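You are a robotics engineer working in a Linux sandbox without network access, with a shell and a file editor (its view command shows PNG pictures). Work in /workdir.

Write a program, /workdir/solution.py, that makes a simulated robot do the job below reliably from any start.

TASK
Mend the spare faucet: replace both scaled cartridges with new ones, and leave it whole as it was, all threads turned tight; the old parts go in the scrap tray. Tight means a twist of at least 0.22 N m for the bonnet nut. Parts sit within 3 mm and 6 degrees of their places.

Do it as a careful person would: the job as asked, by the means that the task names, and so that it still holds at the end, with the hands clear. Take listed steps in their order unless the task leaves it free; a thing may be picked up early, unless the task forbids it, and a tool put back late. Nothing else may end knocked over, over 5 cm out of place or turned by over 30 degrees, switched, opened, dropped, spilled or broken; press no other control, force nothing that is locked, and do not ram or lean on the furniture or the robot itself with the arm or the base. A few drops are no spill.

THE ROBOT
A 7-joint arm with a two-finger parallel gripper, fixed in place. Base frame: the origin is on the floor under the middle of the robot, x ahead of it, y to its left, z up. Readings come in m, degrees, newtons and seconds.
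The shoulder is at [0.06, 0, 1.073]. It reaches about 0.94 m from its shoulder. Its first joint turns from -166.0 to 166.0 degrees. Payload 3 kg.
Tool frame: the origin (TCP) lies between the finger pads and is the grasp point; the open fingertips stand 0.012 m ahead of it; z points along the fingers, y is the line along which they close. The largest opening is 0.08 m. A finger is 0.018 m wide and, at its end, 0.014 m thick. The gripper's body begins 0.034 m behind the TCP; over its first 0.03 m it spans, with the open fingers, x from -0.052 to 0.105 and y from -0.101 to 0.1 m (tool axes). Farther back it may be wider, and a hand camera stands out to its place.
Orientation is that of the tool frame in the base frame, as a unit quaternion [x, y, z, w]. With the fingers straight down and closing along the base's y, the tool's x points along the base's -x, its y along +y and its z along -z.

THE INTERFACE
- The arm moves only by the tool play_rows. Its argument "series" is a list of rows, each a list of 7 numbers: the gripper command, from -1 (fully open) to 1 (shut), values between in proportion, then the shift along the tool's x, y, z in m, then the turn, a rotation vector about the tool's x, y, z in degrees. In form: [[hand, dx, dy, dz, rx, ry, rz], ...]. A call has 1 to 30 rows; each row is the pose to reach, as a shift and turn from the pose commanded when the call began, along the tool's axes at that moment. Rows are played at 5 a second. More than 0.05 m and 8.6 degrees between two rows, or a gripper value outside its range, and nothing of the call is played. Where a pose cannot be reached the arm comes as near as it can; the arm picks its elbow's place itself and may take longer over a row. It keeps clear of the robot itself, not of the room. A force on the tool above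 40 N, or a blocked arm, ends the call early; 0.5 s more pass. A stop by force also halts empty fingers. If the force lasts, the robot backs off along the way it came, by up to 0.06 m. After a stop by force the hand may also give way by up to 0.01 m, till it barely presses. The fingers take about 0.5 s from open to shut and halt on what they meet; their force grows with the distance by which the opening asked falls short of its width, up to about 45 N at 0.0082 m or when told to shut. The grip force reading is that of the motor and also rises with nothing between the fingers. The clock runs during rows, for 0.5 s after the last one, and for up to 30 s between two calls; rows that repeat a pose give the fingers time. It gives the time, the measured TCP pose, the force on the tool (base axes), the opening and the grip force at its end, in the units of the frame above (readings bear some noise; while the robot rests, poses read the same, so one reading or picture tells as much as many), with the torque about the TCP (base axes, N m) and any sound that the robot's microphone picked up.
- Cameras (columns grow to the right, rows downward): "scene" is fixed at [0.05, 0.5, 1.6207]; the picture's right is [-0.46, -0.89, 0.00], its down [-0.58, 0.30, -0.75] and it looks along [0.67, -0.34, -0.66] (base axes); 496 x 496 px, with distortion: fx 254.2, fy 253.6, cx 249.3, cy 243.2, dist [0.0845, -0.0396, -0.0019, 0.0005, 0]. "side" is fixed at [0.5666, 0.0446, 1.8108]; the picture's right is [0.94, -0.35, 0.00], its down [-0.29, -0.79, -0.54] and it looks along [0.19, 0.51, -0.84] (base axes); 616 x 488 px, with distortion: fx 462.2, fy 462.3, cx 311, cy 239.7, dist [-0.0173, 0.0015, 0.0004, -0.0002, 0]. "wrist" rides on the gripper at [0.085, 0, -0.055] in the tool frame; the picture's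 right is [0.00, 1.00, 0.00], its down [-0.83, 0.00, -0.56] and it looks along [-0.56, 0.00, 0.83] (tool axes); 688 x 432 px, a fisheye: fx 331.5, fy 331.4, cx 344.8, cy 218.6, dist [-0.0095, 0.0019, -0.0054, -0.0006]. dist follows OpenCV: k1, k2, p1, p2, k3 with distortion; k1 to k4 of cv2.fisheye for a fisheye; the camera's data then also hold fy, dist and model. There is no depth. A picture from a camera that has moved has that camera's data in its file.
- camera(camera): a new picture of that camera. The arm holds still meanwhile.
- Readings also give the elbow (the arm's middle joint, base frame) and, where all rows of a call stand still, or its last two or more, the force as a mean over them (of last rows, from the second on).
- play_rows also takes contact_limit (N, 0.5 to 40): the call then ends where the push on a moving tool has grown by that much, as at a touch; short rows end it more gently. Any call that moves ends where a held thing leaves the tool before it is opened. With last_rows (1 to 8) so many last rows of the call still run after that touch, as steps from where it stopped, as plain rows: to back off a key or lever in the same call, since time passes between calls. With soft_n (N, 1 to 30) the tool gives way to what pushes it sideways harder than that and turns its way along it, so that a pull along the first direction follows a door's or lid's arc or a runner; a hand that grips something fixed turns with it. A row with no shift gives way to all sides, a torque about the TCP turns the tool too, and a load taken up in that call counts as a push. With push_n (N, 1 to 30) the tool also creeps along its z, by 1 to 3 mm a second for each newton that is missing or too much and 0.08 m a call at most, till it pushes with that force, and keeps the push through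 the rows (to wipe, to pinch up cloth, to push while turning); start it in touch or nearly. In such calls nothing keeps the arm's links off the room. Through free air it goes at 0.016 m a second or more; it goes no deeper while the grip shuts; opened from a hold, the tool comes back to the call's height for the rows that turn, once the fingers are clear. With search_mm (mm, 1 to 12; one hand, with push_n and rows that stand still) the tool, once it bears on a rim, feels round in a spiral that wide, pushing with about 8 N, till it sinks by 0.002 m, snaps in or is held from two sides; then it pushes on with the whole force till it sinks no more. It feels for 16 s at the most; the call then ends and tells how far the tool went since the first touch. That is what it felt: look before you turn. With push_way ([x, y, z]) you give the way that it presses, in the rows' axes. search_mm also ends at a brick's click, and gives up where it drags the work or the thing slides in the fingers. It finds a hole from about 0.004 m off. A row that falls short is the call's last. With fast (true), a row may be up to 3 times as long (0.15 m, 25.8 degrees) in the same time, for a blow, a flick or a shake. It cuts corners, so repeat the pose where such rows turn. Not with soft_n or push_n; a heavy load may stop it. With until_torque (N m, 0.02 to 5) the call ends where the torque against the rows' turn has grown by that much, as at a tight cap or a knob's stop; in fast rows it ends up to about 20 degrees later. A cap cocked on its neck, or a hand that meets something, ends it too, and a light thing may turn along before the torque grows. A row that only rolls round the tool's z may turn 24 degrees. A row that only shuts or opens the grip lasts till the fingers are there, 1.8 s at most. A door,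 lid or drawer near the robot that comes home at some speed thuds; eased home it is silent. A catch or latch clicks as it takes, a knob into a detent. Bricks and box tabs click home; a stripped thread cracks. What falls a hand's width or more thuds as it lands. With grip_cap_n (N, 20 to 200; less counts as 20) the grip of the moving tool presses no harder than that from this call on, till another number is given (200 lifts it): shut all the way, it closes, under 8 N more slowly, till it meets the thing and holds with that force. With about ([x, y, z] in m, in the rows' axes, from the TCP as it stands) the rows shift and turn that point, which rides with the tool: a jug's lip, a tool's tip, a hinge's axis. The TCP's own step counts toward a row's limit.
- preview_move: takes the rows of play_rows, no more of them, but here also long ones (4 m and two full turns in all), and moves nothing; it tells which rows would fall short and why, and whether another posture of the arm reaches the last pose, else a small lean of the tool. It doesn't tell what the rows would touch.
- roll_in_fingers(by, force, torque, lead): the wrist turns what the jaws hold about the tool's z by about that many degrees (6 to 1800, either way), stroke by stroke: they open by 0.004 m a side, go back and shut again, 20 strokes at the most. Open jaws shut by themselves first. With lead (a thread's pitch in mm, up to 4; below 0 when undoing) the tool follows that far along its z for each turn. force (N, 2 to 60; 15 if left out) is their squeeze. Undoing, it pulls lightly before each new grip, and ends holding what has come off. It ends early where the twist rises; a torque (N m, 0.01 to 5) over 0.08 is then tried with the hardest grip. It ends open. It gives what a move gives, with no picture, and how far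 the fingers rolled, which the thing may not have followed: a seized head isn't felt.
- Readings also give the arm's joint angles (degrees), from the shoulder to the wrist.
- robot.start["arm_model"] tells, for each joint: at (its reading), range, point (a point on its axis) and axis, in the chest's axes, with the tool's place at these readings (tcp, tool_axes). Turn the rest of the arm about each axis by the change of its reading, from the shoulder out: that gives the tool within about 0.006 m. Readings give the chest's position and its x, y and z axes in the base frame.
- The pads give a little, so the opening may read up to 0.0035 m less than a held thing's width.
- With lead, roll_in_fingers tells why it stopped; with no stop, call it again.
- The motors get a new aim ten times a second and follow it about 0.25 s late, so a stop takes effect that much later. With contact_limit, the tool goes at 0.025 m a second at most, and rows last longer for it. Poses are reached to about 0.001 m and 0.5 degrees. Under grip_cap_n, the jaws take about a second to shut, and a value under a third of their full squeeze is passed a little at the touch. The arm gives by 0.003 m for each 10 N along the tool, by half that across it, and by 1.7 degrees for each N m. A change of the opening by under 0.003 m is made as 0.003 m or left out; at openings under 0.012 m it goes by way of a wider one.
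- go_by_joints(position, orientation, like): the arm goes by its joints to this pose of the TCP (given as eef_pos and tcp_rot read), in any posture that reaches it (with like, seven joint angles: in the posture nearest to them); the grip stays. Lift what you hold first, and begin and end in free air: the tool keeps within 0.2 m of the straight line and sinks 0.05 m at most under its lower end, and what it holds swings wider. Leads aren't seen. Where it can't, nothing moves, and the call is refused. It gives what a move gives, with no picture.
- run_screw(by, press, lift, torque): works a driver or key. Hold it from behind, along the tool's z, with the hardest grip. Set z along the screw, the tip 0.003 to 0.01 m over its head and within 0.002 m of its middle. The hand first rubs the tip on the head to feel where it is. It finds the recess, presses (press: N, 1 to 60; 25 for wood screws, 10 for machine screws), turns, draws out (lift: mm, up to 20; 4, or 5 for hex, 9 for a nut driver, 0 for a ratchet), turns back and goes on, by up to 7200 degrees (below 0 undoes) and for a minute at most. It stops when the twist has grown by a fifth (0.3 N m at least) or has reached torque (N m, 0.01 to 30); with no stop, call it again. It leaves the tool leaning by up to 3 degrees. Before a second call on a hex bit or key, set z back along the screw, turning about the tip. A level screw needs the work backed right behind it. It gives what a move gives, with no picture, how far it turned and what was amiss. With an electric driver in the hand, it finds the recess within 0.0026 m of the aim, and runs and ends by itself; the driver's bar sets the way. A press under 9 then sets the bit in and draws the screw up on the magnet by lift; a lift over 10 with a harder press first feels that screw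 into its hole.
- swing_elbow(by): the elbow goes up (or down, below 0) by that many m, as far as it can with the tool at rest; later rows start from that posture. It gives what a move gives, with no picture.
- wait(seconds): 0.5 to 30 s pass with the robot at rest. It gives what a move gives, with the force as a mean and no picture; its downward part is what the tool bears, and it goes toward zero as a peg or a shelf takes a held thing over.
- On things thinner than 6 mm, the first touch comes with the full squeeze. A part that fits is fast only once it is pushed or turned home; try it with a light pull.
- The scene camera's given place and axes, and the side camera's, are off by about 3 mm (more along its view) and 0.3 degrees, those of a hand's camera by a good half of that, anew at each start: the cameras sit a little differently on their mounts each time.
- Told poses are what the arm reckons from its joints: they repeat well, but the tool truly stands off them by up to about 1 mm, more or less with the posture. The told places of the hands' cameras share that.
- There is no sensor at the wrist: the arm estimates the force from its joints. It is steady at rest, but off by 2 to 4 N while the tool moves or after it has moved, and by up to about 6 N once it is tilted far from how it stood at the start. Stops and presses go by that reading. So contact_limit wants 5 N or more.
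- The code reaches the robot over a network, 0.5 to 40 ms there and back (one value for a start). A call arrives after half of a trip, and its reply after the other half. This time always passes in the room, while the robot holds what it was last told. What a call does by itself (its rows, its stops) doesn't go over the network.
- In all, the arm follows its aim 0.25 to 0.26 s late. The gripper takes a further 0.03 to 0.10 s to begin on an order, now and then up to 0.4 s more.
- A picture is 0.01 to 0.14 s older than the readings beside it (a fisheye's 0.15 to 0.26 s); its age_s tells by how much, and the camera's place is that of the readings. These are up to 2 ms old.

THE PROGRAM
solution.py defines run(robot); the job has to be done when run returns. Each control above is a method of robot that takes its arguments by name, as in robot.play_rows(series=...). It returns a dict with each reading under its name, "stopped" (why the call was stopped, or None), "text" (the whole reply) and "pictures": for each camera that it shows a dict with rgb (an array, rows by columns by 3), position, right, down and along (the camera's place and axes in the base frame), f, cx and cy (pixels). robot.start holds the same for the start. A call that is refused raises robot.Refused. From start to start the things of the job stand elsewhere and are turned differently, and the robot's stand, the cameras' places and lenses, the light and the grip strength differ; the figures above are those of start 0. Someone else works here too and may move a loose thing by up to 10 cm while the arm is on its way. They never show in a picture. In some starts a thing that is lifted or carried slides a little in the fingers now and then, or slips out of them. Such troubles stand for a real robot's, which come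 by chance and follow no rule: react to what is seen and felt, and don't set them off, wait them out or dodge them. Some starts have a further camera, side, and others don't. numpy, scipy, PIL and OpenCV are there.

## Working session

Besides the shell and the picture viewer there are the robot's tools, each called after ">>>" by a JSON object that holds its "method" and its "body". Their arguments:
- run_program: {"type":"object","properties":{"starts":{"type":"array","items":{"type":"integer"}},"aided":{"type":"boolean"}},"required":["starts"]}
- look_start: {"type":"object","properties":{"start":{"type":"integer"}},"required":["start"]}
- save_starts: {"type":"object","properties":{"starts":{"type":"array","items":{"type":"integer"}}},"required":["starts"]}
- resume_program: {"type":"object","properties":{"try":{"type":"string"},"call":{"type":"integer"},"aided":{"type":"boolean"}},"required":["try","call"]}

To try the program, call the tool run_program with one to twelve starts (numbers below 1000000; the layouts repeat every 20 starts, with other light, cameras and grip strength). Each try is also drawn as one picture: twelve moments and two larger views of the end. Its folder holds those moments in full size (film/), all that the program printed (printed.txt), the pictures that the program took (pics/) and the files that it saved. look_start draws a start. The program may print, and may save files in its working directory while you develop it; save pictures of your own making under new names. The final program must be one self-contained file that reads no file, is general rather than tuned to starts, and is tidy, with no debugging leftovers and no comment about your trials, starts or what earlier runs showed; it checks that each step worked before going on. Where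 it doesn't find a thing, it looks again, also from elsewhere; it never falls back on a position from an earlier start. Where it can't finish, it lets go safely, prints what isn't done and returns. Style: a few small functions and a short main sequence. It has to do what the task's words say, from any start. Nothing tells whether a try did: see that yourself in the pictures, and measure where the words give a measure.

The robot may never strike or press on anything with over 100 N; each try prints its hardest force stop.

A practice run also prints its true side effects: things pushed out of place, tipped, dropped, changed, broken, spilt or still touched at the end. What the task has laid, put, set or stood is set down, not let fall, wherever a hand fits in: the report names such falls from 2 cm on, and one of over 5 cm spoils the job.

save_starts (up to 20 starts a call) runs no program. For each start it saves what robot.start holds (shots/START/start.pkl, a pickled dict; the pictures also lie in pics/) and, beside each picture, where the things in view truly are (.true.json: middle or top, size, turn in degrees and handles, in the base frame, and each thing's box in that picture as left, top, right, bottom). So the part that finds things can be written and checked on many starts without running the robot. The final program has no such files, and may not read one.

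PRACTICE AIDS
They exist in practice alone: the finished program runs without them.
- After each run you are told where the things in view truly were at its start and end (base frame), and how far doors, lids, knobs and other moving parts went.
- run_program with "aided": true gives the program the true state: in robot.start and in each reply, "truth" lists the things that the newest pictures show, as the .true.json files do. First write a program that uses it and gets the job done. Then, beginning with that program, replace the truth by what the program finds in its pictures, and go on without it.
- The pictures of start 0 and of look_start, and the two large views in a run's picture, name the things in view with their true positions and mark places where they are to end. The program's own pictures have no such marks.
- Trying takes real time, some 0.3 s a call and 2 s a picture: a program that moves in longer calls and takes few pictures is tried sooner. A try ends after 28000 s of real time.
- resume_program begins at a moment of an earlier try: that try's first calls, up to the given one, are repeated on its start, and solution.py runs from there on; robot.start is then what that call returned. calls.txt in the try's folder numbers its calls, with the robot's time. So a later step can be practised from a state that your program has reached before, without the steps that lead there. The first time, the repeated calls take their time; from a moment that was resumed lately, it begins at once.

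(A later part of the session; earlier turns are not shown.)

>>> {"method": "run_program", "body": {"starts": [560,561,562,563,564,565,566,567,568,569,570,571]}}

```text
start 560: the program ran to its end; ended at 883 s after 468 calls; force stops 0; side effects: none; picture: runs/064_start560/film.png
truly, at the start (base frame, m): spare faucet middle [0.606, 0.457, 0.919], turned -86.0 degrees; brass cartridge middle [0.648, 0.632, 0.9], turned -70.0 degrees; trim sleeve middle [0.63, 0.534, 0.928], turned -86.0 degrees; brass cartridge middle [0.701, 0.651, 0.9], turned -70.0 degrees; trim sleeve middle [0.641, 0.385, 0.928], turned -86.0 degrees; hot knob middle [0.63, 0.534, 0.968], turned -86.0 degrees; cold knob middle [0.641, 0.385, 0.968], turned -86.0 degrees; scrap tray top [0.636, 0.237, 0.864], turned -103.0 degrees
truly, at the end (base frame, m): spare faucet middle [0.605, 0.458, 0.919], turned -85.0 degrees; brass cartridge middle [0.64, 0.385, 0.94], turned -67.0 degrees; trim sleeve middle [0.627, 0.536, 0.928], turned -86.0 degrees; brass cartridge middle [0.628, 0.535, 0.94], turned -72.0 degrees; trim sleeve middle [0.641, 0.386, 0.928], turned -85.0 degrees; hot knob middle [0.628, 0.535, 0.968], turned -85.0 degrees; cold knob middle [0.64, 0.385, 0.968], turned -83.0 degrees; scaled cartridge middle [0.636, 0.235, 0.898], turned -84.0 degrees; scaled cartridge middle [0.682, 0.22, 0.898], turned -88.0 degrees; scrap tray top [0.636, 0.237, 0.864], turned -103.0 degrees; scrap tray middle [0.636, 0.237, 0.872], turned -103.0 degrees; glass blending bowl middle [0.812, 0.372, 0.885], turned -90.0 degrees; salt crock middle [0.818, 0.235, 0.898], turned -90.0 degrees; vitamin tablet middle [0.776, 0.574, 0.867], turned -90.0 degrees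; tablet press middle [0.85, 0.48, 0.886], turned -90.0 degrees; tablet press lever middle [0.943, 0.48, 1.017], turned to 95.0 degrees (shut 0.0, open 95.0)
truly, parts that move: tablet press lever turns from 0 (shut) to 95 (open) degrees: 95 at the start, 95 to 95 on the way, 95 at the end; saturday morning lid turns from 0 (shut) to 110 (open) degrees: -0 at the start, -0 to -0 on the way, -0 at the end; friday morning lid turns from 0 (shut) to 110 (open) degrees: -0 at the start, -0 to -0 on the way, -0 at the end; top right bench drawer slides from 0 (shut) to 359 (open) mm: 0 at the start, 0 to 0 on the way, 0 at the end; thursday morning lid turns from 0 (shut) to 110 (open) degrees: -0 at the start, -0 to -0 on the way, -0 at the end
Both cartridges are replaced.
cpu 55

start 561: the program ran to its end; ended at 942 s after 507 calls; force stops 1, the hardest at 40 N; side effects: none; picture: runs/064_start561/film.png
truly, at the start (base frame, m): spare faucet middle [0.539, 0.362, 0.919], turned -99.0 degrees; brass cartridge middle [0.587, 0.596, 0.894], turned -35.0 degrees; trim sleeve middle [0.58, 0.432, 0.928], turned -99.0 degrees; brass cartridge middle [0.461, 0.533, 0.894], turned 79.0 degrees; trim sleeve middle [0.557, 0.283, 0.928], turned -99.0 degrees; hot knob middle [0.58, 0.432, 0.968], turned -99.0 degrees; cold knob middle [0.557, 0.283, 0.968], turned -99.0 degrees; scrap tray top [0.52, 0.154, 0.864], turned -88.0 degrees
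truly, at the end (base frame, m): spare faucet middle [0.539, 0.361, 0.919], turned -99.0 degrees; brass cartridge middle [0.556, 0.283, 0.94], turned -39.0 degrees; trim sleeve middle [0.581, 0.43, 0.928], turned -97.0 degrees; brass cartridge middle [0.58, 0.431, 0.94], turned 80.0 degrees; trim sleeve middle [0.557, 0.283, 0.928], turned -98.0 degrees; hot knob middle [0.58, 0.431, 0.968], turned -99.0 degrees; cold knob middle [0.556, 0.283, 0.968], turned -98.0 degrees; scaled cartridge middle [0.525, 0.154, 0.898], turned -122.0 degrees; scaled cartridge middle [0.488, 0.131, 0.898], turned -99.0 degrees; scrap tray top [0.52, 0.154, 0.864], turned -88.0 degrees; scrap tray middle [0.52, 0.154, 0.872], turned -88.0 degrees; glass blending bowl middle [0.762, 0.272, 0.885], turned -90.0 degrees; salt crock middle [0.768, 0.135, 0.898], turned -90.0 degrees; vitamin tablet middle [0.726, 0.474, 0.867], turned -90.0 degrees; tablet press middle [0.8, 0.38, 0.886], turned -90.0 degrees; cartridge holder middle [0.605, 0.545, 0.871], turned -90.0 degrees
truly, parts that move: tablet press lever turns from 0 (shut) to 95 (open) degrees: 95 at the start, 95 to 95 on the way, 95 at the end; saturday morning lid turns from 0 (shut) to 110 (open) degrees: -0 at the start, -0 to -0 on the way, -0 at the end; friday morning lid turns from 0 (shut) to 110 (open) degrees: -0 at the start, -0 to -0 on the way, -0 at the end; top right bench drawer slides from 0 (shut) to 359 (open) mm: 0 at the start, 0 to 0 on the way, 0 at the end; thursday morning lid turns from 0 (shut) to 110 (open) degrees: -0 at the start, -0 to -0 on the way, -0 at the end; wednesday morning lid turns from 0 (shut) to 110 (open) degrees: -0 at the start, -0 to -0 on the way, -0 at the end; tuesday morning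 lid turns from 0 (shut) to 110 (open) degrees: -0 at the start, -0 to -0 on the way, -0 at the end
Trouble with the new cartridge: the hand was held up on its way.
Both cartridges are replaced.
cpu 74

start 562: the program ran to its end; ended at 873 s after 482 calls; force stops 0; side effects: none; picture: runs/064_start562/film.png
truly, at the start (base frame, m): spare faucet middle [0.458, 0.497, 0.919], turned -95.0 degrees; brass cartridge middle [0.58, 0.725, 0.894], turned 118.0 degrees; trim sleeve middle [0.495, 0.569, 0.928], turned -95.0 degrees; brass cartridge middle [0.351, 0.663, 0.894], turned 19.0 degrees; trim sleeve middle [0.481, 0.42, 0.928], turned -95.0 degrees; hot knob middle [0.495, 0.569, 0.968], turned -95.0 degrees; cold knob middle [0.481, 0.42, 0.968], turned -95.0 degrees; scrap tray top [0.478, 0.272, 0.864], turned -92.0 degrees; scrap tray middle [0.478, 0.272, 0.872], turned -92.0 degrees
truly, at the end (base frame, m): spare faucet middle [0.458, 0.498, 0.919], turned -95.0 degrees; brass cartridge middle [0.481, 0.42, 0.94], turned 137.0 degrees; trim sleeve middle [0.494, 0.571, 0.928], turned -96.0 degrees; brass cartridge middle [0.494, 0.57, 0.94], turned 17.0 degrees; trim sleeve middle [0.48, 0.421, 0.928], turned -95.0 degrees; hot knob middle [0.494, 0.57, 0.968], turned -96.0 degrees; cold knob middle [0.481, 0.42, 0.968], turned -95.0 degrees; scaled cartridge middle [0.48, 0.272, 0.898], turned -95.0 degrees; scaled cartridge middle [0.525, 0.286, 0.898], turned -112.0 degrees; scrap tray top [0.478, 0.272, 0.864], turned -92.0 degrees; scrap tray middle [0.478, 0.272, 0.872], turned -92.0 degrees; glass blending bowl middle [0.662, 0.422, 0.885], turned -90.0 degrees; salt crock middle [0.668, 0.285, 0.898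], turned -90.0 degrees; tablet press middle [0.7, 0.53, 0.886], turned -90.0 degrees; vitamin tablet middle [0.626, 0.624, 0.867], turned -90.0 degrees; tablet press lever middle [0.793, 0.53, 1.017], turned to 95.0 degrees (shut 0.0, open 95.0)
truly, parts that move: tablet press lever turns from 0 (shut) to 95 (open) degrees: 95 at the start, 95 to 95 on the way, 95 at the end; saturday morning lid turns from 0 (shut) to 110 (open) degrees: -0 at the start, -0 to -0 on the way, -0 at the end; top right bench drawer slides from 0 (shut) to 359 (open) mm: 0 at the start, 0 to 0 on the way, 0 at the end; friday morning lid turns from 0 (shut) to 110 (open) degrees: -0 at the start, -0 to -0 on the way, -0 at the end; thursday morning lid turns from 0 (shut) to 110 (open) degrees: -0 at the start, -0 to -0 on the way, -0 at the end
Trouble with the bonnet nut: the bonnet nut is not where it should be.
Both cartridges are replaced.
cpu 74

start 563: the program ran to its end; ended at 812 s after 437 calls; force stops 0; side effects: none; picture: runs/064_start563/film.png
truly, at the start (base frame, m): spare faucet middle [0.478, 0.494, 0.919], turned -93.0 degrees; brass cartridge middle [0.408, 0.665, 0.894], turned -14.0 degrees; trim sleeve middle [0.512, 0.568, 0.928], turned -93.0 degrees; brass cartridge middle [0.624, 0.601, 0.894], turned -172.0 degrees; trim sleeve middle [0.504, 0.418, 0.928], turned -93.0 degrees; hot knob middle [0.512, 0.568, 0.968], turned -93.0 degrees; cold knob middle [0.504, 0.418, 0.968], turned -93.0 degrees; scrap tray top [0.467, 0.284, 0.864], turned -93.0 degrees; scrap tray middle [0.467, 0.284, 0.872], turned -93.0 degrees; salt crock middle [0.718, 0.285, 0.898], turned -90.0 degrees
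truly, at the end (base frame, m): spare faucet middle [0.478, 0.494, 0.919], turned -93.0 degrees; brass cartridge middle [0.504, 0.418, 0.94], turned -16.0 degrees; trim sleeve middle [0.511, 0.568, 0.928], turned -92.0 degrees; brass cartridge middle [0.511, 0.568, 0.94], turned -169.0 degrees; trim sleeve middle [0.504, 0.418, 0.928], turned -92.0 degrees; hot knob middle [0.511, 0.568, 0.968], turned -92.0 degrees; cold knob middle [0.504, 0.418, 0.968], turned -92.0 degrees; scaled cartridge middle [0.472, 0.28, 0.898], turned -93.0 degrees; scaled cartridge middle [0.428, 0.264, 0.898], turned -109.0 degrees; scrap tray top [0.467, 0.284, 0.864], turned -93.0 degrees; scrap tray middle [0.467, 0.284, 0.872], turned -93.0 degrees; glass blending bowl middle [0.712, 0.422, 0.885], turned -90.0 degrees; salt crock middle [0.718, 0.285, 0.898], turned -90.0 degrees; tablet press middle [0.75, 0.53, 0.886], turned -90.0 degrees; cartridge holder middle [0.555, 0.695, 0.871], turned -90.0 degrees; tablet press lever middle [0.843, 0.53, 1.017], turned to 95.0 degrees (shut 0.0, open 95.0)
truly, parts that move: saturday morning lid turns from 0 (shut) to 110 (open) degrees: -0 at the start, -0 to -0 on the way, -0 at the end; top right bench drawer slides from 0 (shut) to 359 (open) mm: 0 at the start, 0 to 0 on the way, 0 at the end; tablet press lever turns from 0 (shut) to 95 (open) degrees: 95 at the start, 95 to 95 on the way, 95 at the end; friday morning lid turns from 0 (shut) to 110 (open) degrees: -0 at the start, -0 to -0 on the way, -0 at the end; mirror dimmer turns from 0 (shut) to 120 (open) degrees: 0 at the start, 0 to 0 on the way, 0 at the end; thursday morning lid turns from 0 (shut) to 110 (open) degrees: -0 at the start, -0 to -0 on the way, -0 at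 the end
Both cartridges are replaced.
cpu 51

start 564: the program ran to its end; ended at 950 s after 527 calls; force stops 0; side effects: none; picture: runs/064_start564/film.png
truly, at the start (base frame, m): spare faucet middle [0.448, 0.453, 0.919], turned -86.0 degrees; brass cartridge middle [0.597, 0.581, 0.894], turned 54.0 degrees; trim sleeve middle [0.472, 0.53, 0.928], turned -86.0 degrees; brass cartridge middle [0.591, 0.5, 0.894], turned -52.0 degrees; trim sleeve middle [0.484, 0.381, 0.928], turned -86.0 degrees; hot knob middle [0.472, 0.53, 0.968], turned -86.0 degrees; cold knob middle [0.484, 0.381, 0.968], turned -86.0 degrees; scrap tray top [0.528, 0.232, 0.864], turned -85.0 degrees; scrap tray middle [0.528, 0.232, 0.872], turned -85.0 degrees
truly, at the end (base frame, m): spare faucet middle [0.447, 0.453, 0.919], turned -86.0 degrees; brass cartridge middle [0.483, 0.381, 0.94], turned 55.0 degrees; trim sleeve middle [0.471, 0.529, 0.928], turned -82.0 degrees; brass cartridge middle [0.472, 0.53, 0.94], turned -54.0 degrees; trim sleeve middle [0.483, 0.38, 0.928], turned -92.0 degrees; hot knob middle [0.471, 0.53, 0.968], turned -82.0 degrees; cold knob middle [0.482, 0.38, 0.968], turned -87.0 degrees; scaled cartridge middle [0.533, 0.227, 0.898], turned -84.0 degrees; scaled cartridge middle [0.578, 0.25, 0.898], turned -87.0 degrees; scrap tray top [0.528, 0.232, 0.864], turned -85.0 degrees; scrap tray middle [0.528, 0.232, 0.872], turned -85.0 degrees; glass blending bowl middle [0.712, 0.372, 0.885], turned -90.0 degrees; salt crock middle [0.718, 0.235, 0.898], turned -90.0 degrees; cartridge holder middle [0.555, 0.645, 0.871], turned -90.0 degrees; tablet press middle [0.75, 0.48, 0.886], turned -90.0 degrees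; calcium tablet middle [0.704, 0.574, 0.867], turned -90.0 degrees
truly, parts that move: top right bench drawer slides from 0 (shut) to 359 (open) mm: 0 at the start, 0 to 0 on the way, 0 at the end; saturday morning lid turns from 0 (shut) to 110 (open) degrees: -0 at the start, -0 to -0 on the way, -0 at the end; friday morning lid turns from 0 (shut) to 110 (open) degrees: -0 at the start, -0 to -0 on the way, -0 at the end
Trouble with the hot knob and sleeve: the hot knob and sleeve does not go on.
Both cartridges are replaced.
cpu 77

start 565: the program ran to its end; ended at 826 s after 443 calls; force stops 0; side effects: none; picture: runs/064_start565/film.png
truly, at the start (base frame, m): spare faucet middle [0.489, 0.4, 0.919], turned -93.0 degrees; brass cartridge middle [0.455, 0.56, 0.894], turned -65.0 degrees; trim sleeve middle [0.522, 0.474, 0.928], turned -93.0 degrees; brass cartridge middle [0.445, 0.624, 0.894], turned 36.0 degrees; trim sleeve middle [0.515, 0.324, 0.928], turned -93.0 degrees; hot knob middle [0.522, 0.474, 0.968], turned -93.0 degrees; cold knob middle [0.515, 0.324, 0.968], turned -93.0 degrees; scrap tray top [0.477, 0.185, 0.864], turned -102.0 degrees
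truly, at the end (base frame, m): spare faucet middle [0.488, 0.4, 0.919], turned -93.0 degrees; brass cartridge middle [0.521, 0.474, 0.94], turned -68.0 degrees; trim sleeve middle [0.522, 0.474, 0.928], turned -93.0 degrees; brass cartridge middle [0.515, 0.324, 0.94], turned 34.0 degrees; trim sleeve middle [0.515, 0.324, 0.928], turned -93.0 degrees; hot knob middle [0.522, 0.474, 0.968], turned -92.0 degrees; cold knob middle [0.514, 0.324, 0.968], turned -93.0 degrees; scaled cartridge middle [0.48, 0.182, 0.898], turned -90.0 degrees; scaled cartridge middle [0.525, 0.167, 0.898], turned -100.0 degrees; scrap tray top [0.477, 0.185, 0.864], turned -102.0 degrees; scrap tray middle [0.477, 0.185, 0.872], turned -102.0 degrees; glass blending bowl middle [0.712, 0.322, 0.885], turned -90.0 degrees; salt crock middle [0.718, 0.185, 0.898], turned -90.0 degrees; vitamin tablet middle [0.676, 0.524, 0.867], turned -90.0 degrees; tablet press middle [0.75, 0.43, 0.886], turned -90.0 degrees; cartridge holder middle [0.555, 0.595, 0.871], turned -90.0 degrees
truly, parts that move: tablet press lever turns from 0 (shut) to 95 (open) degrees: 95 at the start, 95 to 95 on the way, 95 at the end; saturday morning lid turns from 0 (shut) to 110 (open) degrees: -0 at the start, -0 to -0 on the way, -0 at the end; friday morning lid turns from 0 (shut) to 110 (open) degrees: -0 at the start, -0 to -0 on the way, -0 at the end; top right bench drawer slides from 0 (shut) to 359 (open) mm: 0 at the start, 0 to 0 on the way, 0 at the end; thursday morning lid turns from 0 (shut) to 110 (open) degrees: -0 at the start, -0 to -0 on the way, -0 at the end; wednesday morning lid turns from 0 (shut) to 110 (open) degrees: -0 at the start, -0 to -0 on the way, -0 at the end
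Both cartridges are replaced.
cpu 48

start 566: the program ran to its end; ended at 981 s after 534 calls; force stops 0; side effects: none; picture: runs/064_start566/film.png
truly, at the start (base frame, m): spare faucet middle [0.535, 0.47, 0.919], turned -80.0 degrees; brass cartridge middle [0.667, 0.36, 0.894], turned 94.0 degrees; trim sleeve middle [0.551, 0.549, 0.928], turned -80.0 degrees; brass cartridge middle [0.607, 0.659, 0.9], turned -95.0 degrees; trim sleeve middle [0.576, 0.401, 0.928], turned -80.0 degrees; hot knob middle [0.551, 0.549, 0.968], turned -80.0 degrees; cold knob middle [0.576, 0.401, 0.968], turned -80.0 degrees; scrap tray top [0.555, 0.244, 0.864], turned -93.0 degrees
truly, at the end (base frame, m): spare faucet middle [0.534, 0.47, 0.919], turned -81.0 degrees; brass cartridge middle [0.576, 0.401, 0.94], turned 94.0 degrees; trim sleeve middle [0.55, 0.548, 0.928], turned -82.0 degrees; brass cartridge middle [0.551, 0.549, 0.94], turned -52.0 degrees; trim sleeve middle [0.577, 0.402, 0.928], turned -80.0 degrees; hot knob middle [0.551, 0.549, 0.968], turned -83.0 degrees; cold knob middle [0.576, 0.401, 0.968], turned -80.0 degrees; scaled cartridge middle [0.554, 0.242, 0.898], turned -79.0 degrees; scaled cartridge middle [0.6, 0.228, 0.898], turned -86.0 degrees; scrap tray top [0.555, 0.244, 0.864], turned -93.0 degrees; scrap tray middle [0.555, 0.244, 0.872], turned -93.0 degrees; glass blending bowl middle [0.762, 0.372, 0.885], turned -90.0 degrees; vitamin tablet middle [0.726, 0.574, 0.867], turned -90.0 degrees; salt crock middle [0.768, 0.235, 0.898], turned -90.0 degrees; tablet press middle [0.8, 0.48, 0.886], turned -90.0 degrees; calcium tablet middle [0.754, 0.574, 0.867], turned -90.0 degrees
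truly, parts that move: tablet press lever turns from 0 (shut) to 95 (open) degrees: 95 at the start, 95 to 95 on the way, 95 at the end; saturday morning lid turns from 0 (shut) to 110 (open) degrees: -0 at the start, -0 to -0 on the way, -0 at the end; top right bench drawer slides from 0 (shut) to 359 (open) mm: 0 at the start, 0 to 0 on the way, 0 at the end; friday morning lid turns from 0 (shut) to 110 (open) degrees: -0 at the start, -0 to -0 on the way, -0 at the end; thursday morning lid turns from 0 (shut) to 110 (open) degrees: -0 at the start, -0 to -0 on the way, -0 at the end; wednesday morning lid turns from 0 (shut) to 110 (open) degrees: -0 at the start, -0 to -0 on the way, -0 at the end
Trouble with the hot knob and sleeve: the hot knob and sleeve does not go on.
Both cartridges are replaced.
cpu 79

start 567: the program ran to its end; ended at 793 s after 443 calls; force stops 0; side effects: none; picture: runs/064_start567/film.png
truly, at the start (base frame, m): spare faucet middle [0.557, 0.305, 0.919], turned -96.0 degrees; brass cartridge middle [0.502, 0.469, 0.894], turned 90.0 degrees; trim sleeve middle [0.594, 0.377, 0.928], turned -96.0 degrees; brass cartridge middle [0.705, 0.179, 0.894], turned -73.0 degrees; trim sleeve middle [0.579, 0.228, 0.928], turned -96.0 degrees; hot knob middle [0.594, 0.377, 0.968], turned -96.0 degrees; cold knob middle [0.579, 0.228, 0.968], turned -96.0 degrees; scrap tray top [0.626, 0.087, 0.864], turned -86.0 degrees; scrap tray middle [0.626, 0.087, 0.872], turned -86.0 degrees; salt crock middle [0.818, 0.085, 0.898], turned -90.0 degrees
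truly, at the end (base frame, m): spare faucet middle [0.557, 0.305, 0.919], turned -96.0 degrees; brass cartridge middle [0.594, 0.377, 0.94], turned 89.0 degrees; trim sleeve middle [0.593, 0.378, 0.928], turned -98.0 degrees; brass cartridge middle [0.579, 0.227, 0.94], turned -73.0 degrees; trim sleeve middle [0.581, 0.227, 0.928], turned -95.0 degrees; hot knob middle [0.594, 0.376, 0.968], turned -97.0 degrees; cold knob middle [0.579, 0.227, 0.968], turned -96.0 degrees; scaled cartridge middle [0.631, 0.085, 0.898], turned -93.0 degrees; scaled cartridge middle [0.593, 0.063, 0.898], turned -118.0 degrees; scrap tray top [0.626, 0.087, 0.864], turned -86.0 degrees; scrap tray middle [0.626, 0.087, 0.872], turned -86.0 degrees; glass blending bowl middle [0.812, 0.222, 0.885], turned -90.0 degrees; salt crock middle [0.818, 0.085, 0.898], turned -90.0 degrees; cartridge holder middle [0.655, 0.495, 0.871], turned -90.0 degrees; tablet press middle [0.85, 0.33, 0.886], turned -90.0 degrees; calcium tablet middle [0.804, 0.424, 0.867], turned -90.0 degrees
truly, parts that move: saturday morning lid turns from 0 (shut) to 110 (open) degrees: -0 at the start, -0 to -0 on the way, -0 at the end; friday morning lid turns from 0 (shut) to 110 (open) degrees: -0 at the start, -0 to -0 on the way, -0 at the end; top right bench drawer slides from 0 (shut) to 359 (open) mm: 0 at the start, 0 to 0 on the way, 0 at the end; tablet press lever turns from 0 (shut) to 95 (open) degrees: 95 at the start, 95 to 95 on the way, 95 at the end
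Both cartridges are replaced.
cpu 50

start 568: the program ran to its end; ended at 606 s after 329 calls; force stops 8, the hardest at 52 N; side effects: none; picture: runs/064_start568/film.png
truly, at the start (base frame, m): spare faucet middle [0.498, 0.506, 0.919], turned -107.0 degrees; brass cartridge middle [0.469, 0.694, 0.894], turned 10.0 degrees; trim sleeve middle [0.549, 0.569, 0.928], turned -107.0 degrees; brass cartridge middle [0.421, 0.735, 0.894], turned -73.0 degrees; trim sleeve middle [0.504, 0.426, 0.928], turned -107.0 degrees; hot knob middle [0.549, 0.569, 0.968], turned -107.0 degrees; cold knob middle [0.504, 0.426, 0.968], turned -107.0 degrees; scrap tray top [0.529, 0.274, 0.864], turned -93.0 degrees; scrap tray middle [0.529, 0.274, 0.872], turned -93.0 degrees
truly, at the end (base frame, m): spare faucet middle [0.498, 0.506, 0.919], turned -107.0 degrees; brass cartridge middle [0.549, 0.569, 0.94], turned 2.0 degrees; trim sleeve middle [0.451, 0.649, 0.882], turned -115.0 degrees; brass cartridge middle [0.421, 0.735, 0.894], turned -73.0 degrees; trim sleeve middle [0.504, 0.426, 0.928], turned -107.0 degrees; bonnet nut middle [0.549, 0.569, 0.931], turned -72.0 degrees; hot knob middle [0.436, 0.643, 0.921], turned -111.0 degrees; cold knob middle [0.504, 0.426, 0.968], turned -107.0 degrees; scrap tray top [0.529, 0.274, 0.864], turned -93.0 degrees; cartridge holder middle [0.555, 0.695, 0.871], turned -90.0 degrees; vitamin tablet middle [0.676, 0.652, 0.867], turned -90.0 degrees; vitamin tablet middle [0.676, 0.624, 0.867], turned -90.0 degrees; vitamin tablet middle [0.676, 0.68, 0.867], turned -90.0 degrees; saturday morning lid middle [0.672, 0.751, 0.884], turned to -0.0 degrees (shut 0.0, open 110.0); tablet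 dish middle [0.69, 0.65, 0.868], turned -90.0 degrees; friday morning lid middle [0.672, 0.777, 0.884], turned to -0.0 degrees (shut 0.0, open 110.0)
truly, parts that move: tablet press lever turns from 0 (shut) to 95 (open) degrees: 95 at the start, 95 to 95 on the way, 95 at the end; saturday morning lid turns from 0 (shut) to 110 (open) degrees: -0 at the start, -0 to -0 on the way, -0 at the end; top right bench drawer slides from 0 (shut) to 359 (open) mm: 0 at the start, 0 to 0 on the way, 0 at the end; friday morning lid turns from 0 (shut) to 110 (open) degrees: -0 at the start, -0 to -0 on the way, -0 at the end; thursday morning lid turns from 0 (shut) to 110 (open) degrees: -0 at the start, -0 to -0 on the way, -0 at the end
Trouble with the new cartridge: the part slipped out of the fingers.
Trouble with the hot knob and sleeve: the fingers did not get down to the hot knob and sleeve.
Trouble with the hot knob: the hand was held up on its way.
Trouble with the hot knob: the hand was held up on its way.
Trouble with the hot knob: the hand was held up on its way.
Trouble with the hot knob: the hand was held up on its way.
Trouble with the hot knob: the hand was held up on its way.
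Trouble with the hot knob: the hand was held up on its way.
Trouble with the hot knob: the hand was held up on its way.
Trouble with the hot knob: the hand was held up on its way.
Trouble with the sleeve: the hot knob could not be dealt with.
Trouble with the sleeve: the hand was held up on its way.
Trouble with the sleeve: the hand was held up on its way.
Trouble with the sleeve: the hand was held up on its way.
Trouble with the sleeve: the hand was held up on its way.
Trouble with the sleeve: the hand was held up on its way.
Trouble with the sleeve: the hand was held up on its way.
Trouble with the sleeve: the hand was held up on its way.
Not mended: the cold and the hot side, because the sleeve could not be dealt with.
cpu 125

start 569: the program ran to its end; ended at 819 s after 447 calls; force stops 0; side effects: none; picture: runs/064_start569/film.png
truly, at the start (base frame, m): spare faucet middle [0.518, 0.367, 0.919], turned -86.0 degrees; brass cartridge middle [0.546, 0.557, 0.9], turned -66.0 degrees; trim sleeve middle [0.543, 0.443, 0.928], turned -86.0 degrees; brass cartridge middle [0.441, 0.585, 0.894], turned 159.0 degrees; trim sleeve middle [0.553, 0.294, 0.928], turned -86.0 degrees; hot knob middle [0.543, 0.443, 0.968], turned -86.0 degrees; cold knob middle [0.553, 0.294, 0.968], turned -86.0 degrees; scrap tray top [0.51, 0.157, 0.864], turned -82.0 degrees
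truly, at the end (base frame, m): spare faucet middle [0.518, 0.366, 0.919], turned -86.0 degrees; brass cartridge middle [0.542, 0.444, 0.94], turned -67.0 degrees; trim sleeve middle [0.542, 0.445, 0.928], turned -87.0 degrees; brass cartridge middle [0.553, 0.293, 0.94], turned 159.0 degrees; trim sleeve middle [0.552, 0.293, 0.928], turned -93.0 degrees; hot knob middle [0.542, 0.443, 0.968], turned -87.0 degrees; cold knob middle [0.553, 0.294, 0.968], turned -86.0 degrees; scaled cartridge middle [0.517, 0.153, 0.898], turned -84.0 degrees; scaled cartridge middle [0.555, 0.175, 0.898], turned -88.0 degrees; scrap tray top [0.511, 0.157, 0.864], turned -82.0 degrees; scrap tray middle [0.511, 0.157, 0.872], turned -82.0 degrees; glass blending bowl middle [0.712, 0.272, 0.885], turned -90.0 degrees; salt crock middle [0.718, 0.135, 0.898], turned -90.0 degrees; vitamin tablet middle [0.676, 0.474, 0.867], turned -90.0 degrees; tablet press middle [0.75, 0.38, 0.886], turned -90.0 degrees; tablet press lever middle [0.843, 0.38, 1.017], turned to 95.0 degrees (shut 0.0, open 95.0)
truly, parts that move: tablet press lever turns from 0 (shut) to 95 (open) degrees: 95 at the start, 95 to 95 on the way, 95 at the end; saturday morning lid turns from 0 (shut) to 110 (open) degrees: -0 at the start, -0 to -0 on the way, -0 at the end; friday morning lid turns from 0 (shut) to 110 (open) degrees: -0 at the start, -0 to -0 on the way, -0 at the end; top right bench drawer slides from 0 (shut) to 359 (open) mm: 0 at the start, 0 to 0 on the way, 0 at the end; thursday morning lid turns from 0 (shut) to 110 (open) degrees: -0 at the start, -0 to -0 on the way, -0 at the end; wednesday morning lid turns from 0 (shut) to 110 (open) degrees: -0 at the start, -0 to -0 on the way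, -0 at the end
Both cartridges are replaced.
cpu 46

start 570: the program ran to its end; ended at 827 s after 468 calls; force stops 0; side effects: none; picture: runs/064_start570/film.png
truly, at the start (base frame, m): spare faucet middle [0.563, 0.466, 0.919], turned -93.0 degrees; brass cartridge middle [0.705, 0.362, 0.894], turned -147.0 degrees; trim sleeve middle [0.597, 0.539, 0.928], turned -93.0 degrees; brass cartridge middle [0.683, 0.527, 0.894], turned -95.0 degrees; trim sleeve middle [0.589, 0.389, 0.928], turned -93.0 degrees; hot knob middle [0.597, 0.539, 0.968], turned -93.0 degrees; cold knob middle [0.589, 0.389, 0.968], turned -93.0 degrees; scrap tray top [0.651, 0.236, 0.864], turned -97.0 degrees; scrap tray middle [0.651, 0.236, 0.872], turned -97.0 degrees
truly, at the end (base frame, m): spare faucet middle [0.564, 0.465, 0.919], turned -94.0 degrees; brass cartridge middle [0.588, 0.388, 0.94], turned -148.0 degrees; trim sleeve middle [0.599, 0.538, 0.928], turned -93.0 degrees; brass cartridge middle [0.598, 0.539, 0.94], turned -99.0 degrees; trim sleeve middle [0.588, 0.389, 0.928], turned -93.0 degrees; hot knob middle [0.598, 0.538, 0.968], turned -91.0 degrees; cold knob middle [0.588, 0.388, 0.968], turned -91.0 degrees; scaled cartridge middle [0.66, 0.236, 0.898], turned -91.0 degrees; scaled cartridge middle [0.615, 0.25, 0.898], turned -96.0 degrees; scrap tray top [0.651, 0.236, 0.864], turned -97.0 degrees; scrap tray middle [0.651, 0.236, 0.872], turned -97.0 degrees; glass blending bowl middle [0.812, 0.372, 0.885], turned -90.0 degrees; salt crock middle [0.818, 0.235, 0.898], turned -90.0 degrees; cartridge holder middle [0.655, 0.645, 0.871], turned -90.0 degrees; tablet press middle [0.85, 0.48, 0.886], turned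 -90.0 degrees; tablet dish middle [0.79, 0.6, 0.868], turned -90.0 degrees
truly, parts that move: top right bench drawer slides from 0 (shut) to 359 (open) mm: 0 at the start, 0 to 0 on the way, 0 at the end; saturday morning lid turns from 0 (shut) to 110 (open) degrees: -0 at the start, -0 to -0 on the way, -0 at the end; friday morning lid turns from 0 (shut) to 110 (open) degrees: -0 at the start, -0 to -0 on the way, -0 at the end; tablet press lever turns from 0 (shut) to 95 (open) degrees: 95 at the start, 95 to 95 on the way, 95 at the end; thursday morning lid turns from 0 (shut) to 110 (open) degrees: -0 at the start, -0 to -0 on the way, -0 at the end
Both cartridges are replaced.
cpu 51

start 571: the program ran to its end; ended at 1153 s after 599 calls; force stops 0; side effects: none; picture: runs/064_start571/film.png
truly, at the start (base frame, m): spare faucet middle [0.593, 0.445, 0.919], turned -94.0 degrees; brass cartridge middle [0.53, 0.649, 0.894], turned -114.0 degrees; trim sleeve middle [0.628, 0.518, 0.928], turned -94.0 degrees; brass cartridge middle [0.693, 0.66, 0.9], turned -111.0 degrees; trim sleeve middle [0.618, 0.368, 0.928], turned -94.0 degrees; hot knob middle [0.628, 0.518, 0.968], turned -94.0 degrees; cold knob middle [0.618, 0.368, 0.968], turned -94.0 degrees; scrap tray top [0.574, 0.223, 0.864], turned -89.0 degrees
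truly, at the end (base frame, m): spare faucet middle [0.592, 0.445, 0.919], turned -94.0 degrees; brass cartridge middle [0.617, 0.369, 0.94], turned -117.0 degrees; trim sleeve middle [0.627, 0.519, 0.928], turned -94.0 degrees; brass cartridge middle [0.628, 0.518, 0.94], turned -111.0 degrees; trim sleeve middle [0.615, 0.369, 0.928], turned -93.0 degrees; hot knob middle [0.627, 0.518, 0.968], turned -94.0 degrees; cold knob middle [0.617, 0.368, 0.968], turned -91.0 degrees; scaled cartridge middle [0.577, 0.22, 0.898], turned -93.0 degrees; scaled cartridge middle [0.623, 0.243, 0.898], turned -96.0 degrees; scrap tray top [0.574, 0.223, 0.864], turned -89.0 degrees; scrap tray middle [0.574, 0.223, 0.872], turned -89.0 degrees; glass blending bowl middle [0.812, 0.372, 0.885], turned -90.0 degrees; salt crock middle [0.818, 0.235, 0.898], turned -90.0 degrees; vitamin tablet middle [0.776, 0.574, 0.867], turned -90.0 degrees; tablet press middle [0.85, 0.48, 0.886], turned -90.0 degrees; calcium tablet middle [0.804, 0.574, 0.867], turned -90.0 degrees
truly, parts that move: tablet press lever turns from 0 (shut) to 95 (open) degrees: 95 at the start, 95 to 95 on the way, 95 at the end; top right bench drawer slides from 0 (shut) to 359 (open) mm: 0 at the start, 0 to 0 on the way, 0 at the end; saturday morning lid turns from 0 (shut) to 110 (open) degrees: -0 at the start, -0 to -0 on the way, -0 at the end; friday morning lid turns from 0 (shut) to 110 (open) degrees: -0 at the start, -0 to -0 on the way, -0 at the end; thursday morning lid turns from 0 (shut) to 110 (open) degrees: -0 at the start, -0 to -0 on the way, -0 at the end; mirror dimmer turns from 0 (shut) to 120 (open) degrees: 0 at the start, 0 to 0 on the way, 0 at the end; makeup mirror head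 turns from 0 (shut) to 35 (open) degrees: -0 at the start, -0 to -0 on the way, -0 at the end
Trouble with the new cartridge: the part slipped out of the fingers.
Trouble with the bonnet nut: the bonnet nut is not where it should be.
Trouble with the new cartridge: the part slipped out of the fingers.
Both cartridges are replaced.
cpu 161
```

```bash
cd /workdir && cat lg.py; grep -n 'Trouble' runs/064_start568/log.txt | head -8 | cut -c1-200; wc -l runs/064_start568/log.txt
```

```text
import sys,re
# lg.py dir [from to] : condensed log; with range prints all lines
d=sys.argv[1]; L=open(f'runs/{d}/log.txt').read().split('\n')
def num(l):
    m=re.match(r'\s*#?(\d+) ',l); return int(m.group(1)) if m else -1
def short(l):
    l=re.sub(r'stops so far[^|]*','',l); l=re.sub(r"\{'contact_limit': (\d+)\}",r'L\1',l); l=re.sub(r' q4=\S+ q7=\S+','',l); l=l.replace(', ',',').replace('stopped in row','stop').replace('knob and sleeve','trim').replace(' cartridge','').replace('tilt ','t')
    l=re.sub(r'(-?\d+\.\d\d)\d+(?=[,\]]| )',lambda m:m.group(0) if abs(float(m.group(0)))<1.3 and 'hang' not in l and 'nominal' not in l else m.group(1)[:-1],l)
    return l.strip()[:190]
if len(sys.argv)>3:
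    for l in L:
        if int(sys.argv[2])<=num(l)<=int(sys.argv[3]): print(short(l))
else:
    pat=sys.argv[2] if len(sys.argv)>2 else r'TROUBLE|SLID|left the|Error'
    for l in L:
        if re.search(pat,l): print(short(l))
365 runs/064_start568/log.txt
```

View /workdir/runs/064_start568/film.png

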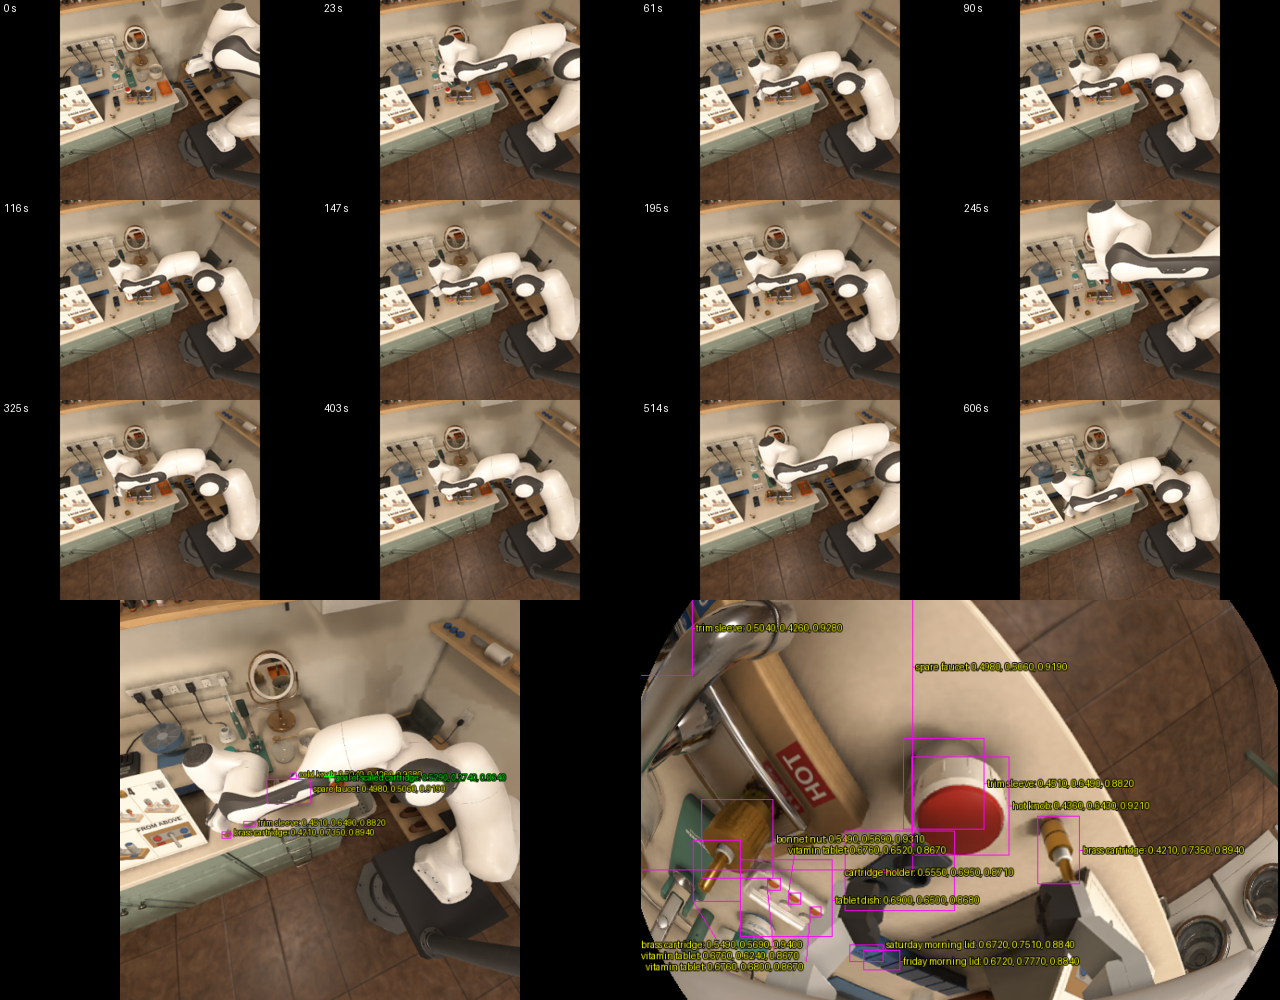

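```bash
cd /workdir && python3 lg.py 064_start568 | head -12; echo; python3 lg.py 064_start568 255 300 | cut -c1-200 | head -70
```

```text
132 [234.8] lift new n=3  p=[0.4685,0.6931,0.9491] yaw=59.6 lean=-4.8 F=[-0.3,0.6,-2.2] Mz=0.01 w=0.0 gf=26.3 stop 3: the held thing left the tool; the commanded pose is now the measured one
#132 [235] TROUBLE lift new the part slipped out of the fingers
#251 [459] TROUBLE grasp hot trim the fingers did not get down to the hot trim
#291 [540] TROUBLE set hot knob the hand was held up on its way
#293 [543] TROUBLE set hot knob the hand was held up on its way
#296 [548] TROUBLE set hot knob the hand was held up on its way
#298 [552] TROUBLE set hot knob the hand was held up on its way
#301 [557] TROUBLE set hot knob the hand was held up on its way
#303 [561] TROUBLE set hot knob the hand was held up on its way
#306 [566] TROUBLE set hot knob the hand was held up on its way
#308 [570] TROUBLE set hot knob the hand was held up on its way
#308 [570] TROUBLE set hot knob the hot knob could not be dealt with

255 [467.0] recover n=21  p=[0.3324,0.3296,1.2262] yaw=-17.6 lean=-0.1 F=[0.2,1.3,-1.6] Mz=0.02 w=0.08 gf=0.1
257 [468.4] recover n=4  p=[0.4056,0.3593,1.2269] yaw=-17.5 lean=-0.1 F=[0.4,1.2,-1.9] Mz=0.14 w=0.08 gf=0.1
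259 [469.8] recover n=4  p=[0.3635,0.4251,1.2265] yaw=-17.5 lean=0.3 F=[1.0,0.9,-2.6] Mz=-0.01 w=0.08 gf=0.1
261 [471.6] recover n=4  p=[0.436,0.4544,1.2276] yaw=-17.5 lean=-0.1 F=[0.1,1.0,-0.9] Mz=0.14 w=0.08 gf=0.1
263 [473.7] recover n=4  p=[0.3929,0.5205,1.2268] yaw=-17.5 lean=-0.2 F=[0.9,3.4,-1.7] Mz=0.11 w=0.08 gf=0.0
265 [476.9] recover n=4  p=[0.4658,0.5503,1.2266] yaw=-18.1 lean=0.4 F=[0.1,0.1,-1.5] Mz=0.03 w=0.08 gf=0.1
267 [480.9] recover n=4  p=[0.4187,0.6064,1.2278] yaw=-17.5 lean=-0.2 F=[-0.5,1.6,-1.6] Mz=0.1 w=0.08 gf=0.1
269 [485.1] recover n=3  p=[0.4542,0.5854,1.2262] yaw=-17.5 lean=-0.1 F=[-0.9,1.0,-1.2] Mz=0.28 w=0.08 gf=0.1
271 [487.4] recover n=7  p=[0.5127,0.5212,1.0794] yaw=-17.5 lean=0.4 F=[-0.6,0.4,-0.9] Mz=0.21 w=0.08 gf=0.0
273 [490.7] recover n=13  p=[0.4766,0.4069,1.0802] yaw=72.8 lean=0.0 F=[0.6,3.1,-0.7] Mz=0.17 w=0.08 gf=0.1
275 [493.9] recover n=13  p=[0.4974,0.4735,1.0795] yaw=162.6 lean=0.0 F=[0.5,0.9,-3.6] Mz=0.11 w=0.08 gf=0.0
277 [496.0] recover n=8  p=[0.4878,0.4769,1.0807] yaw=117.3 lean=-0.0 F=[0.3,-0.7,0.0] Mz=0.02 w=0.08 gf=0.2
#278 [496] found hot trim [0.6148,0.401,0.8596,34.5,0.0,0.5596] [0.615,0.401,0.8592,0.0,0.0,0.5334] [0.6025,0.4117,0.8566,0.0,0.0,0.0999] [0.577,0.426,0.9018,0.0,0.0,0.0974]
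#278 [496] grip hot knob [0.6148,0.401,0.9276,34.5,0.0] 4 part [0.6148,0.401,0.9036,34.5,0.0]
279 [513.7] grasp hot knob n=1  p=[0.4878,0.4769,1.0806] yaw=117.5 lean=-0.0 F=[0.3,-0.6,0.1] Mz=0.02 w=0.0561 gf=0.0
280 [518.0] grasp hot knob n=19  p=[0.6153,0.4014,0.9635] yaw=34.6 lean=-0.1 F=[-1.3,1.0,-1.6] Mz=0.19 w=0.0561 gf=0.1
#281 [518] see hot knob [0.6161,0.4006,0.9036,34.5,0.0] moved [1.3,-0.4375] match 0.8217
282 [519.2] grasp hot knob n=2 L12 p=[0.616,0.4,0.9556] yaw=34.6 lean=-0.1 F=[-0.2,0.6,-1.2] Mz=0.06 w=0.0561 gf=0.1
283 [520.1] grasp hot knob n=2 L12 p=[0.6162,0.4009,0.9555] yaw=34.6 lean=-0.1 F=[0.0,0.1,-1.3] Mz=0.08 w=0.0561 gf=0.2
284 [523.2] grasp hot knob n=13 L8 p=[0.6159,0.4006,0.9274] yaw=34.6 lean=-0.1 F=[-0.4,-0.4,0.1] Mz=0.16 w=0.0561 gf=0.1
285 [524.6] grasp hot knob n=1  p=[0.6159,0.4005,0.9273] yaw=34.6 lean=-0.1 F=[-0.5,-0.2,0.2] Mz=0.14 w=0.0431 gf=33.9
286 [525.8] lift hot knob n=2 L35 p=[0.6154,0.4003,0.9397] yaw=34.6 lean=-0.1 F=[-1.6,0.5,-3.8] Mz=0.19 w=0.0431 gf=33.9
287 [526.9] lift hot knob n=3  p=[0.6161,0.4005,0.9589] yaw=34.6 lean=-0.1 F=[-1.0,1.6,-2.6] Mz=0.01 w=0.0431 gf=33.7
#288 [527] nominal [-0.2,-0.0,7.8] -0.1
#288 [527] hang hot knob [0.3,0.0,-1.0] 0.615
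#288 [527] spot hot knob [0.435,0.64,0.8596,49.5,-0.1094] room 4 t0
289 [534.1] set hot knob n=22  p=[0.4878,0.5715,1.022] yaw=45.0 lean=0.2 F=[0.3,0.4,-2.1] Mz=0.08 w=0.0431 gf=33.4
290 [538.6] set hot knob n=20  p=[0.4357,0.642,0.9283] yaw=49.5 lean=-0.8 F=[1.4,-2.0,16.4] Mz=0.22 w=0.0431 gf=34.0
291 [539.5] set hot knob n=2  p=[0.4351,0.6413,0.9269] yaw=49.7 lean=-0.5 F=[-0.4,-0.7,31.9] Mz=0.12 w=0.0434 gf=33.6
#291 [540] TROUBLE set hot knob the hand was held up on its way
292 [540.4] recover n=2  p=[0.4353,0.6415,0.9269] yaw=49.7 lean=-0.5 F=[-0.1,0.0,31.6] Mz=0.11 w=0.0434 gf=34.1
#292 [540] spot hot knob [0.435,0.64,0.8596,49.6,-0.1094] room 4 t0
293 [543.4] set hot knob n=2  p=[0.4355,0.6428,0.9268] yaw=49.5 lean=-0.6 F=[-0.9,0.3,1.5] Mz=0.07 w=0.0434 gf=33.9 stop 2: the force on the tool passed its limit at 49 N (the readings are f
#293 [543] TROUBLE set hot knob the hand was held up on its way
294 [544.3] recover n=2  p=[0.4355,0.6428,0.9268] yaw=49.5 lean=-0.7 F=[-1.6,-0.1,2.6] Mz=0.08 w=0.0434 gf=34.1
#294 [544] spot hot knob [0.435,0.64,0.8596,49.5,-0.1094] room 4 t0
295 [547.4] set hot knob n=2  p=[0.4346,0.6418,0.9267] yaw=49.6 lean=-0.7 F=[-2.0,2.1,17.7] Mz=0.09 w=0.0431 gf=33.8
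296 [548.3] set hot knob n=2  p=[0.4349,0.6419,0.9265] yaw=49.7 lean=-0.4 F=[-2.9,3.3,32.0] Mz=-0.02 w=0.0431 gf=34.5
#296 [548] TROUBLE set hot knob the hand was held up on its way
297 [549.2] recover n=2  p=[0.435,0.642,0.9265] yaw=49.7 lean=-0.4 F=[-2.6,3.6,31.9] Mz=0.01 w=0.0431 gf=33.3
#297 [549] spot hot knob [0.435,0.64,0.8596,49.6,-0.1094] room 4 t0
298 [552.2] set hot knob n=2  p=[0.4356,0.6421,0.9265] yaw=49.5 lean=-0.8 F=[-0.4,-0.5,2.6] Mz=-0.07 w=0.0431 gf=34.2 stop 2: the force on the tool passed its limit at 50 N (the readings are
#298 [552] TROUBLE set hot knob the hand was held up on its way
299 [553.1] recover n=2  p=[0.4357,0.6422,0.9265] yaw=49.7 lean=-0.9 F=[-0.9,-1.0,3.4] Mz=-0.05 w=0.0431 gf=34.0
#299 [553] spot hot knob [0.435,0.64,0.8596,49.6,-0.1094] room 4 t0
300 [556.2] set hot knob n=2  p=[0.4356,0.6421,0.9264] yaw=49.7 lean=-0.6 F=[-1.3,1.1,18.7] Mz=-0.08 w=0.0431 gf=34.2
```

```bash
cd /workdir && python3 lg.py 064_start561 | head; cat src/dbg.py | cut -c1-220
```

```text
#358 [664] TROUBLE push the hand was held up on its way


# ---- development harness
import pickle, time as _time, traceback
class Spy:
    def __init__(s, robot):
        s._r = robot; s.start = robot.start; s.Refused = robot.Refused; s.shots = []; s.tag = ''; s.truth = robot.start.get('truth', []); s.n = 0; s.last = robot.start
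    def camera(s, camera):
        r = s._r.camera(camera=camera); s.n += 1; s.truth = r.get('truth', [])
        s.shots.append(dict(camera=camera, tag=s.tag, call=s.n, truth=s.truth, at=s.last['eef_pos'], rot=s.last['tcp_rot'], width=s.last['grip_width'], time=s.last['time']))
        return r
    def play_rows(s, **kw):
        r = s._r.play_rows(**kw); s.n += 1; s.last = r
        skip = ('stops so far','time','eef_pos','tcp_rot','wrist_force','moment','grip_width','gripper_force','joint','elbow','chest','mean force')
        extra = ' | '.join(l for l in r['text'].split('\n') if not l.startswith(skip))
        extra = extra.replace("; the commanded pose now lies on the row's line, as far along as the tool got", '').replace('the force on the tool changed by as much as was asked', 'TOUCH')
        ax = Rotation.from_quat(r['tcp_rot']).as_matrix()
        s.log.write(f"{s.n} [{r['time']:.1f}] {s.tag} n={len(kw['series'])} { {k: v for k, v in kw.items() if k != 'series'} or ''} p={r['eef_pos']} yaw={np.degrees(np.arctan2(-ax[0,1], ax[1,1])):.1f} lean={np.degrees(np
        return r
    def __getattr__(s, k):
        return getattr(s._r, k)
SPY = None
def say(*a):
    line = f"#{SPY.n} [{SPY.last['time']:.0f}] " + ' '.join(str(np.round(np.array(x, float), 4).tolist()) if isinstance(x, (np.ndarray, float, np.floating)) else str(x) for x in a)
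    SPY.log.write('   ' + line + '\n'); SPY.log.flush()
def true(name):
    return [t for t in SPY.truth if name in t['name'] and 'centre' in t]
def terr(shape, foot):
    key = {'new cartridge': 'brass', 'valve body': 'XX'}.get(shape.name, shape.name)
    if 'and sleeve' in key: key = key[:-11]; foot = foot + 0.045 * UP
    ts = true(key)
    if not ts: return ''
    h = .034 if 'knob' in key else shape.length
    t = min(ts, key=lambda t: np.linalg.norm(np.array(t['centre']) - foot))
    return f"ERR {np.round((foot + h / 2 * UP - t['centre']) * 1000, 1).tolist()} tilt {t.get('tilt')}"
_run = run
def run(robot):
    global SPY
    SPY = Spy(robot); SPY.log = open('log.txt', 'w'); t0 = _time.process_time()
    try: _run(SPY)
    except Exception: print(traceback.format_exc()[-420:]); SPY.log.write(traceback.format_exc())
    SPY.log.close(); pickle.dump(globals().get('KEEP'), open('keep.pkl', 'wb')); pickle.dump(SPY.shots, open('shots.pkl', 'wb')); print('cpu', round(_time.process_time() - t0))
```

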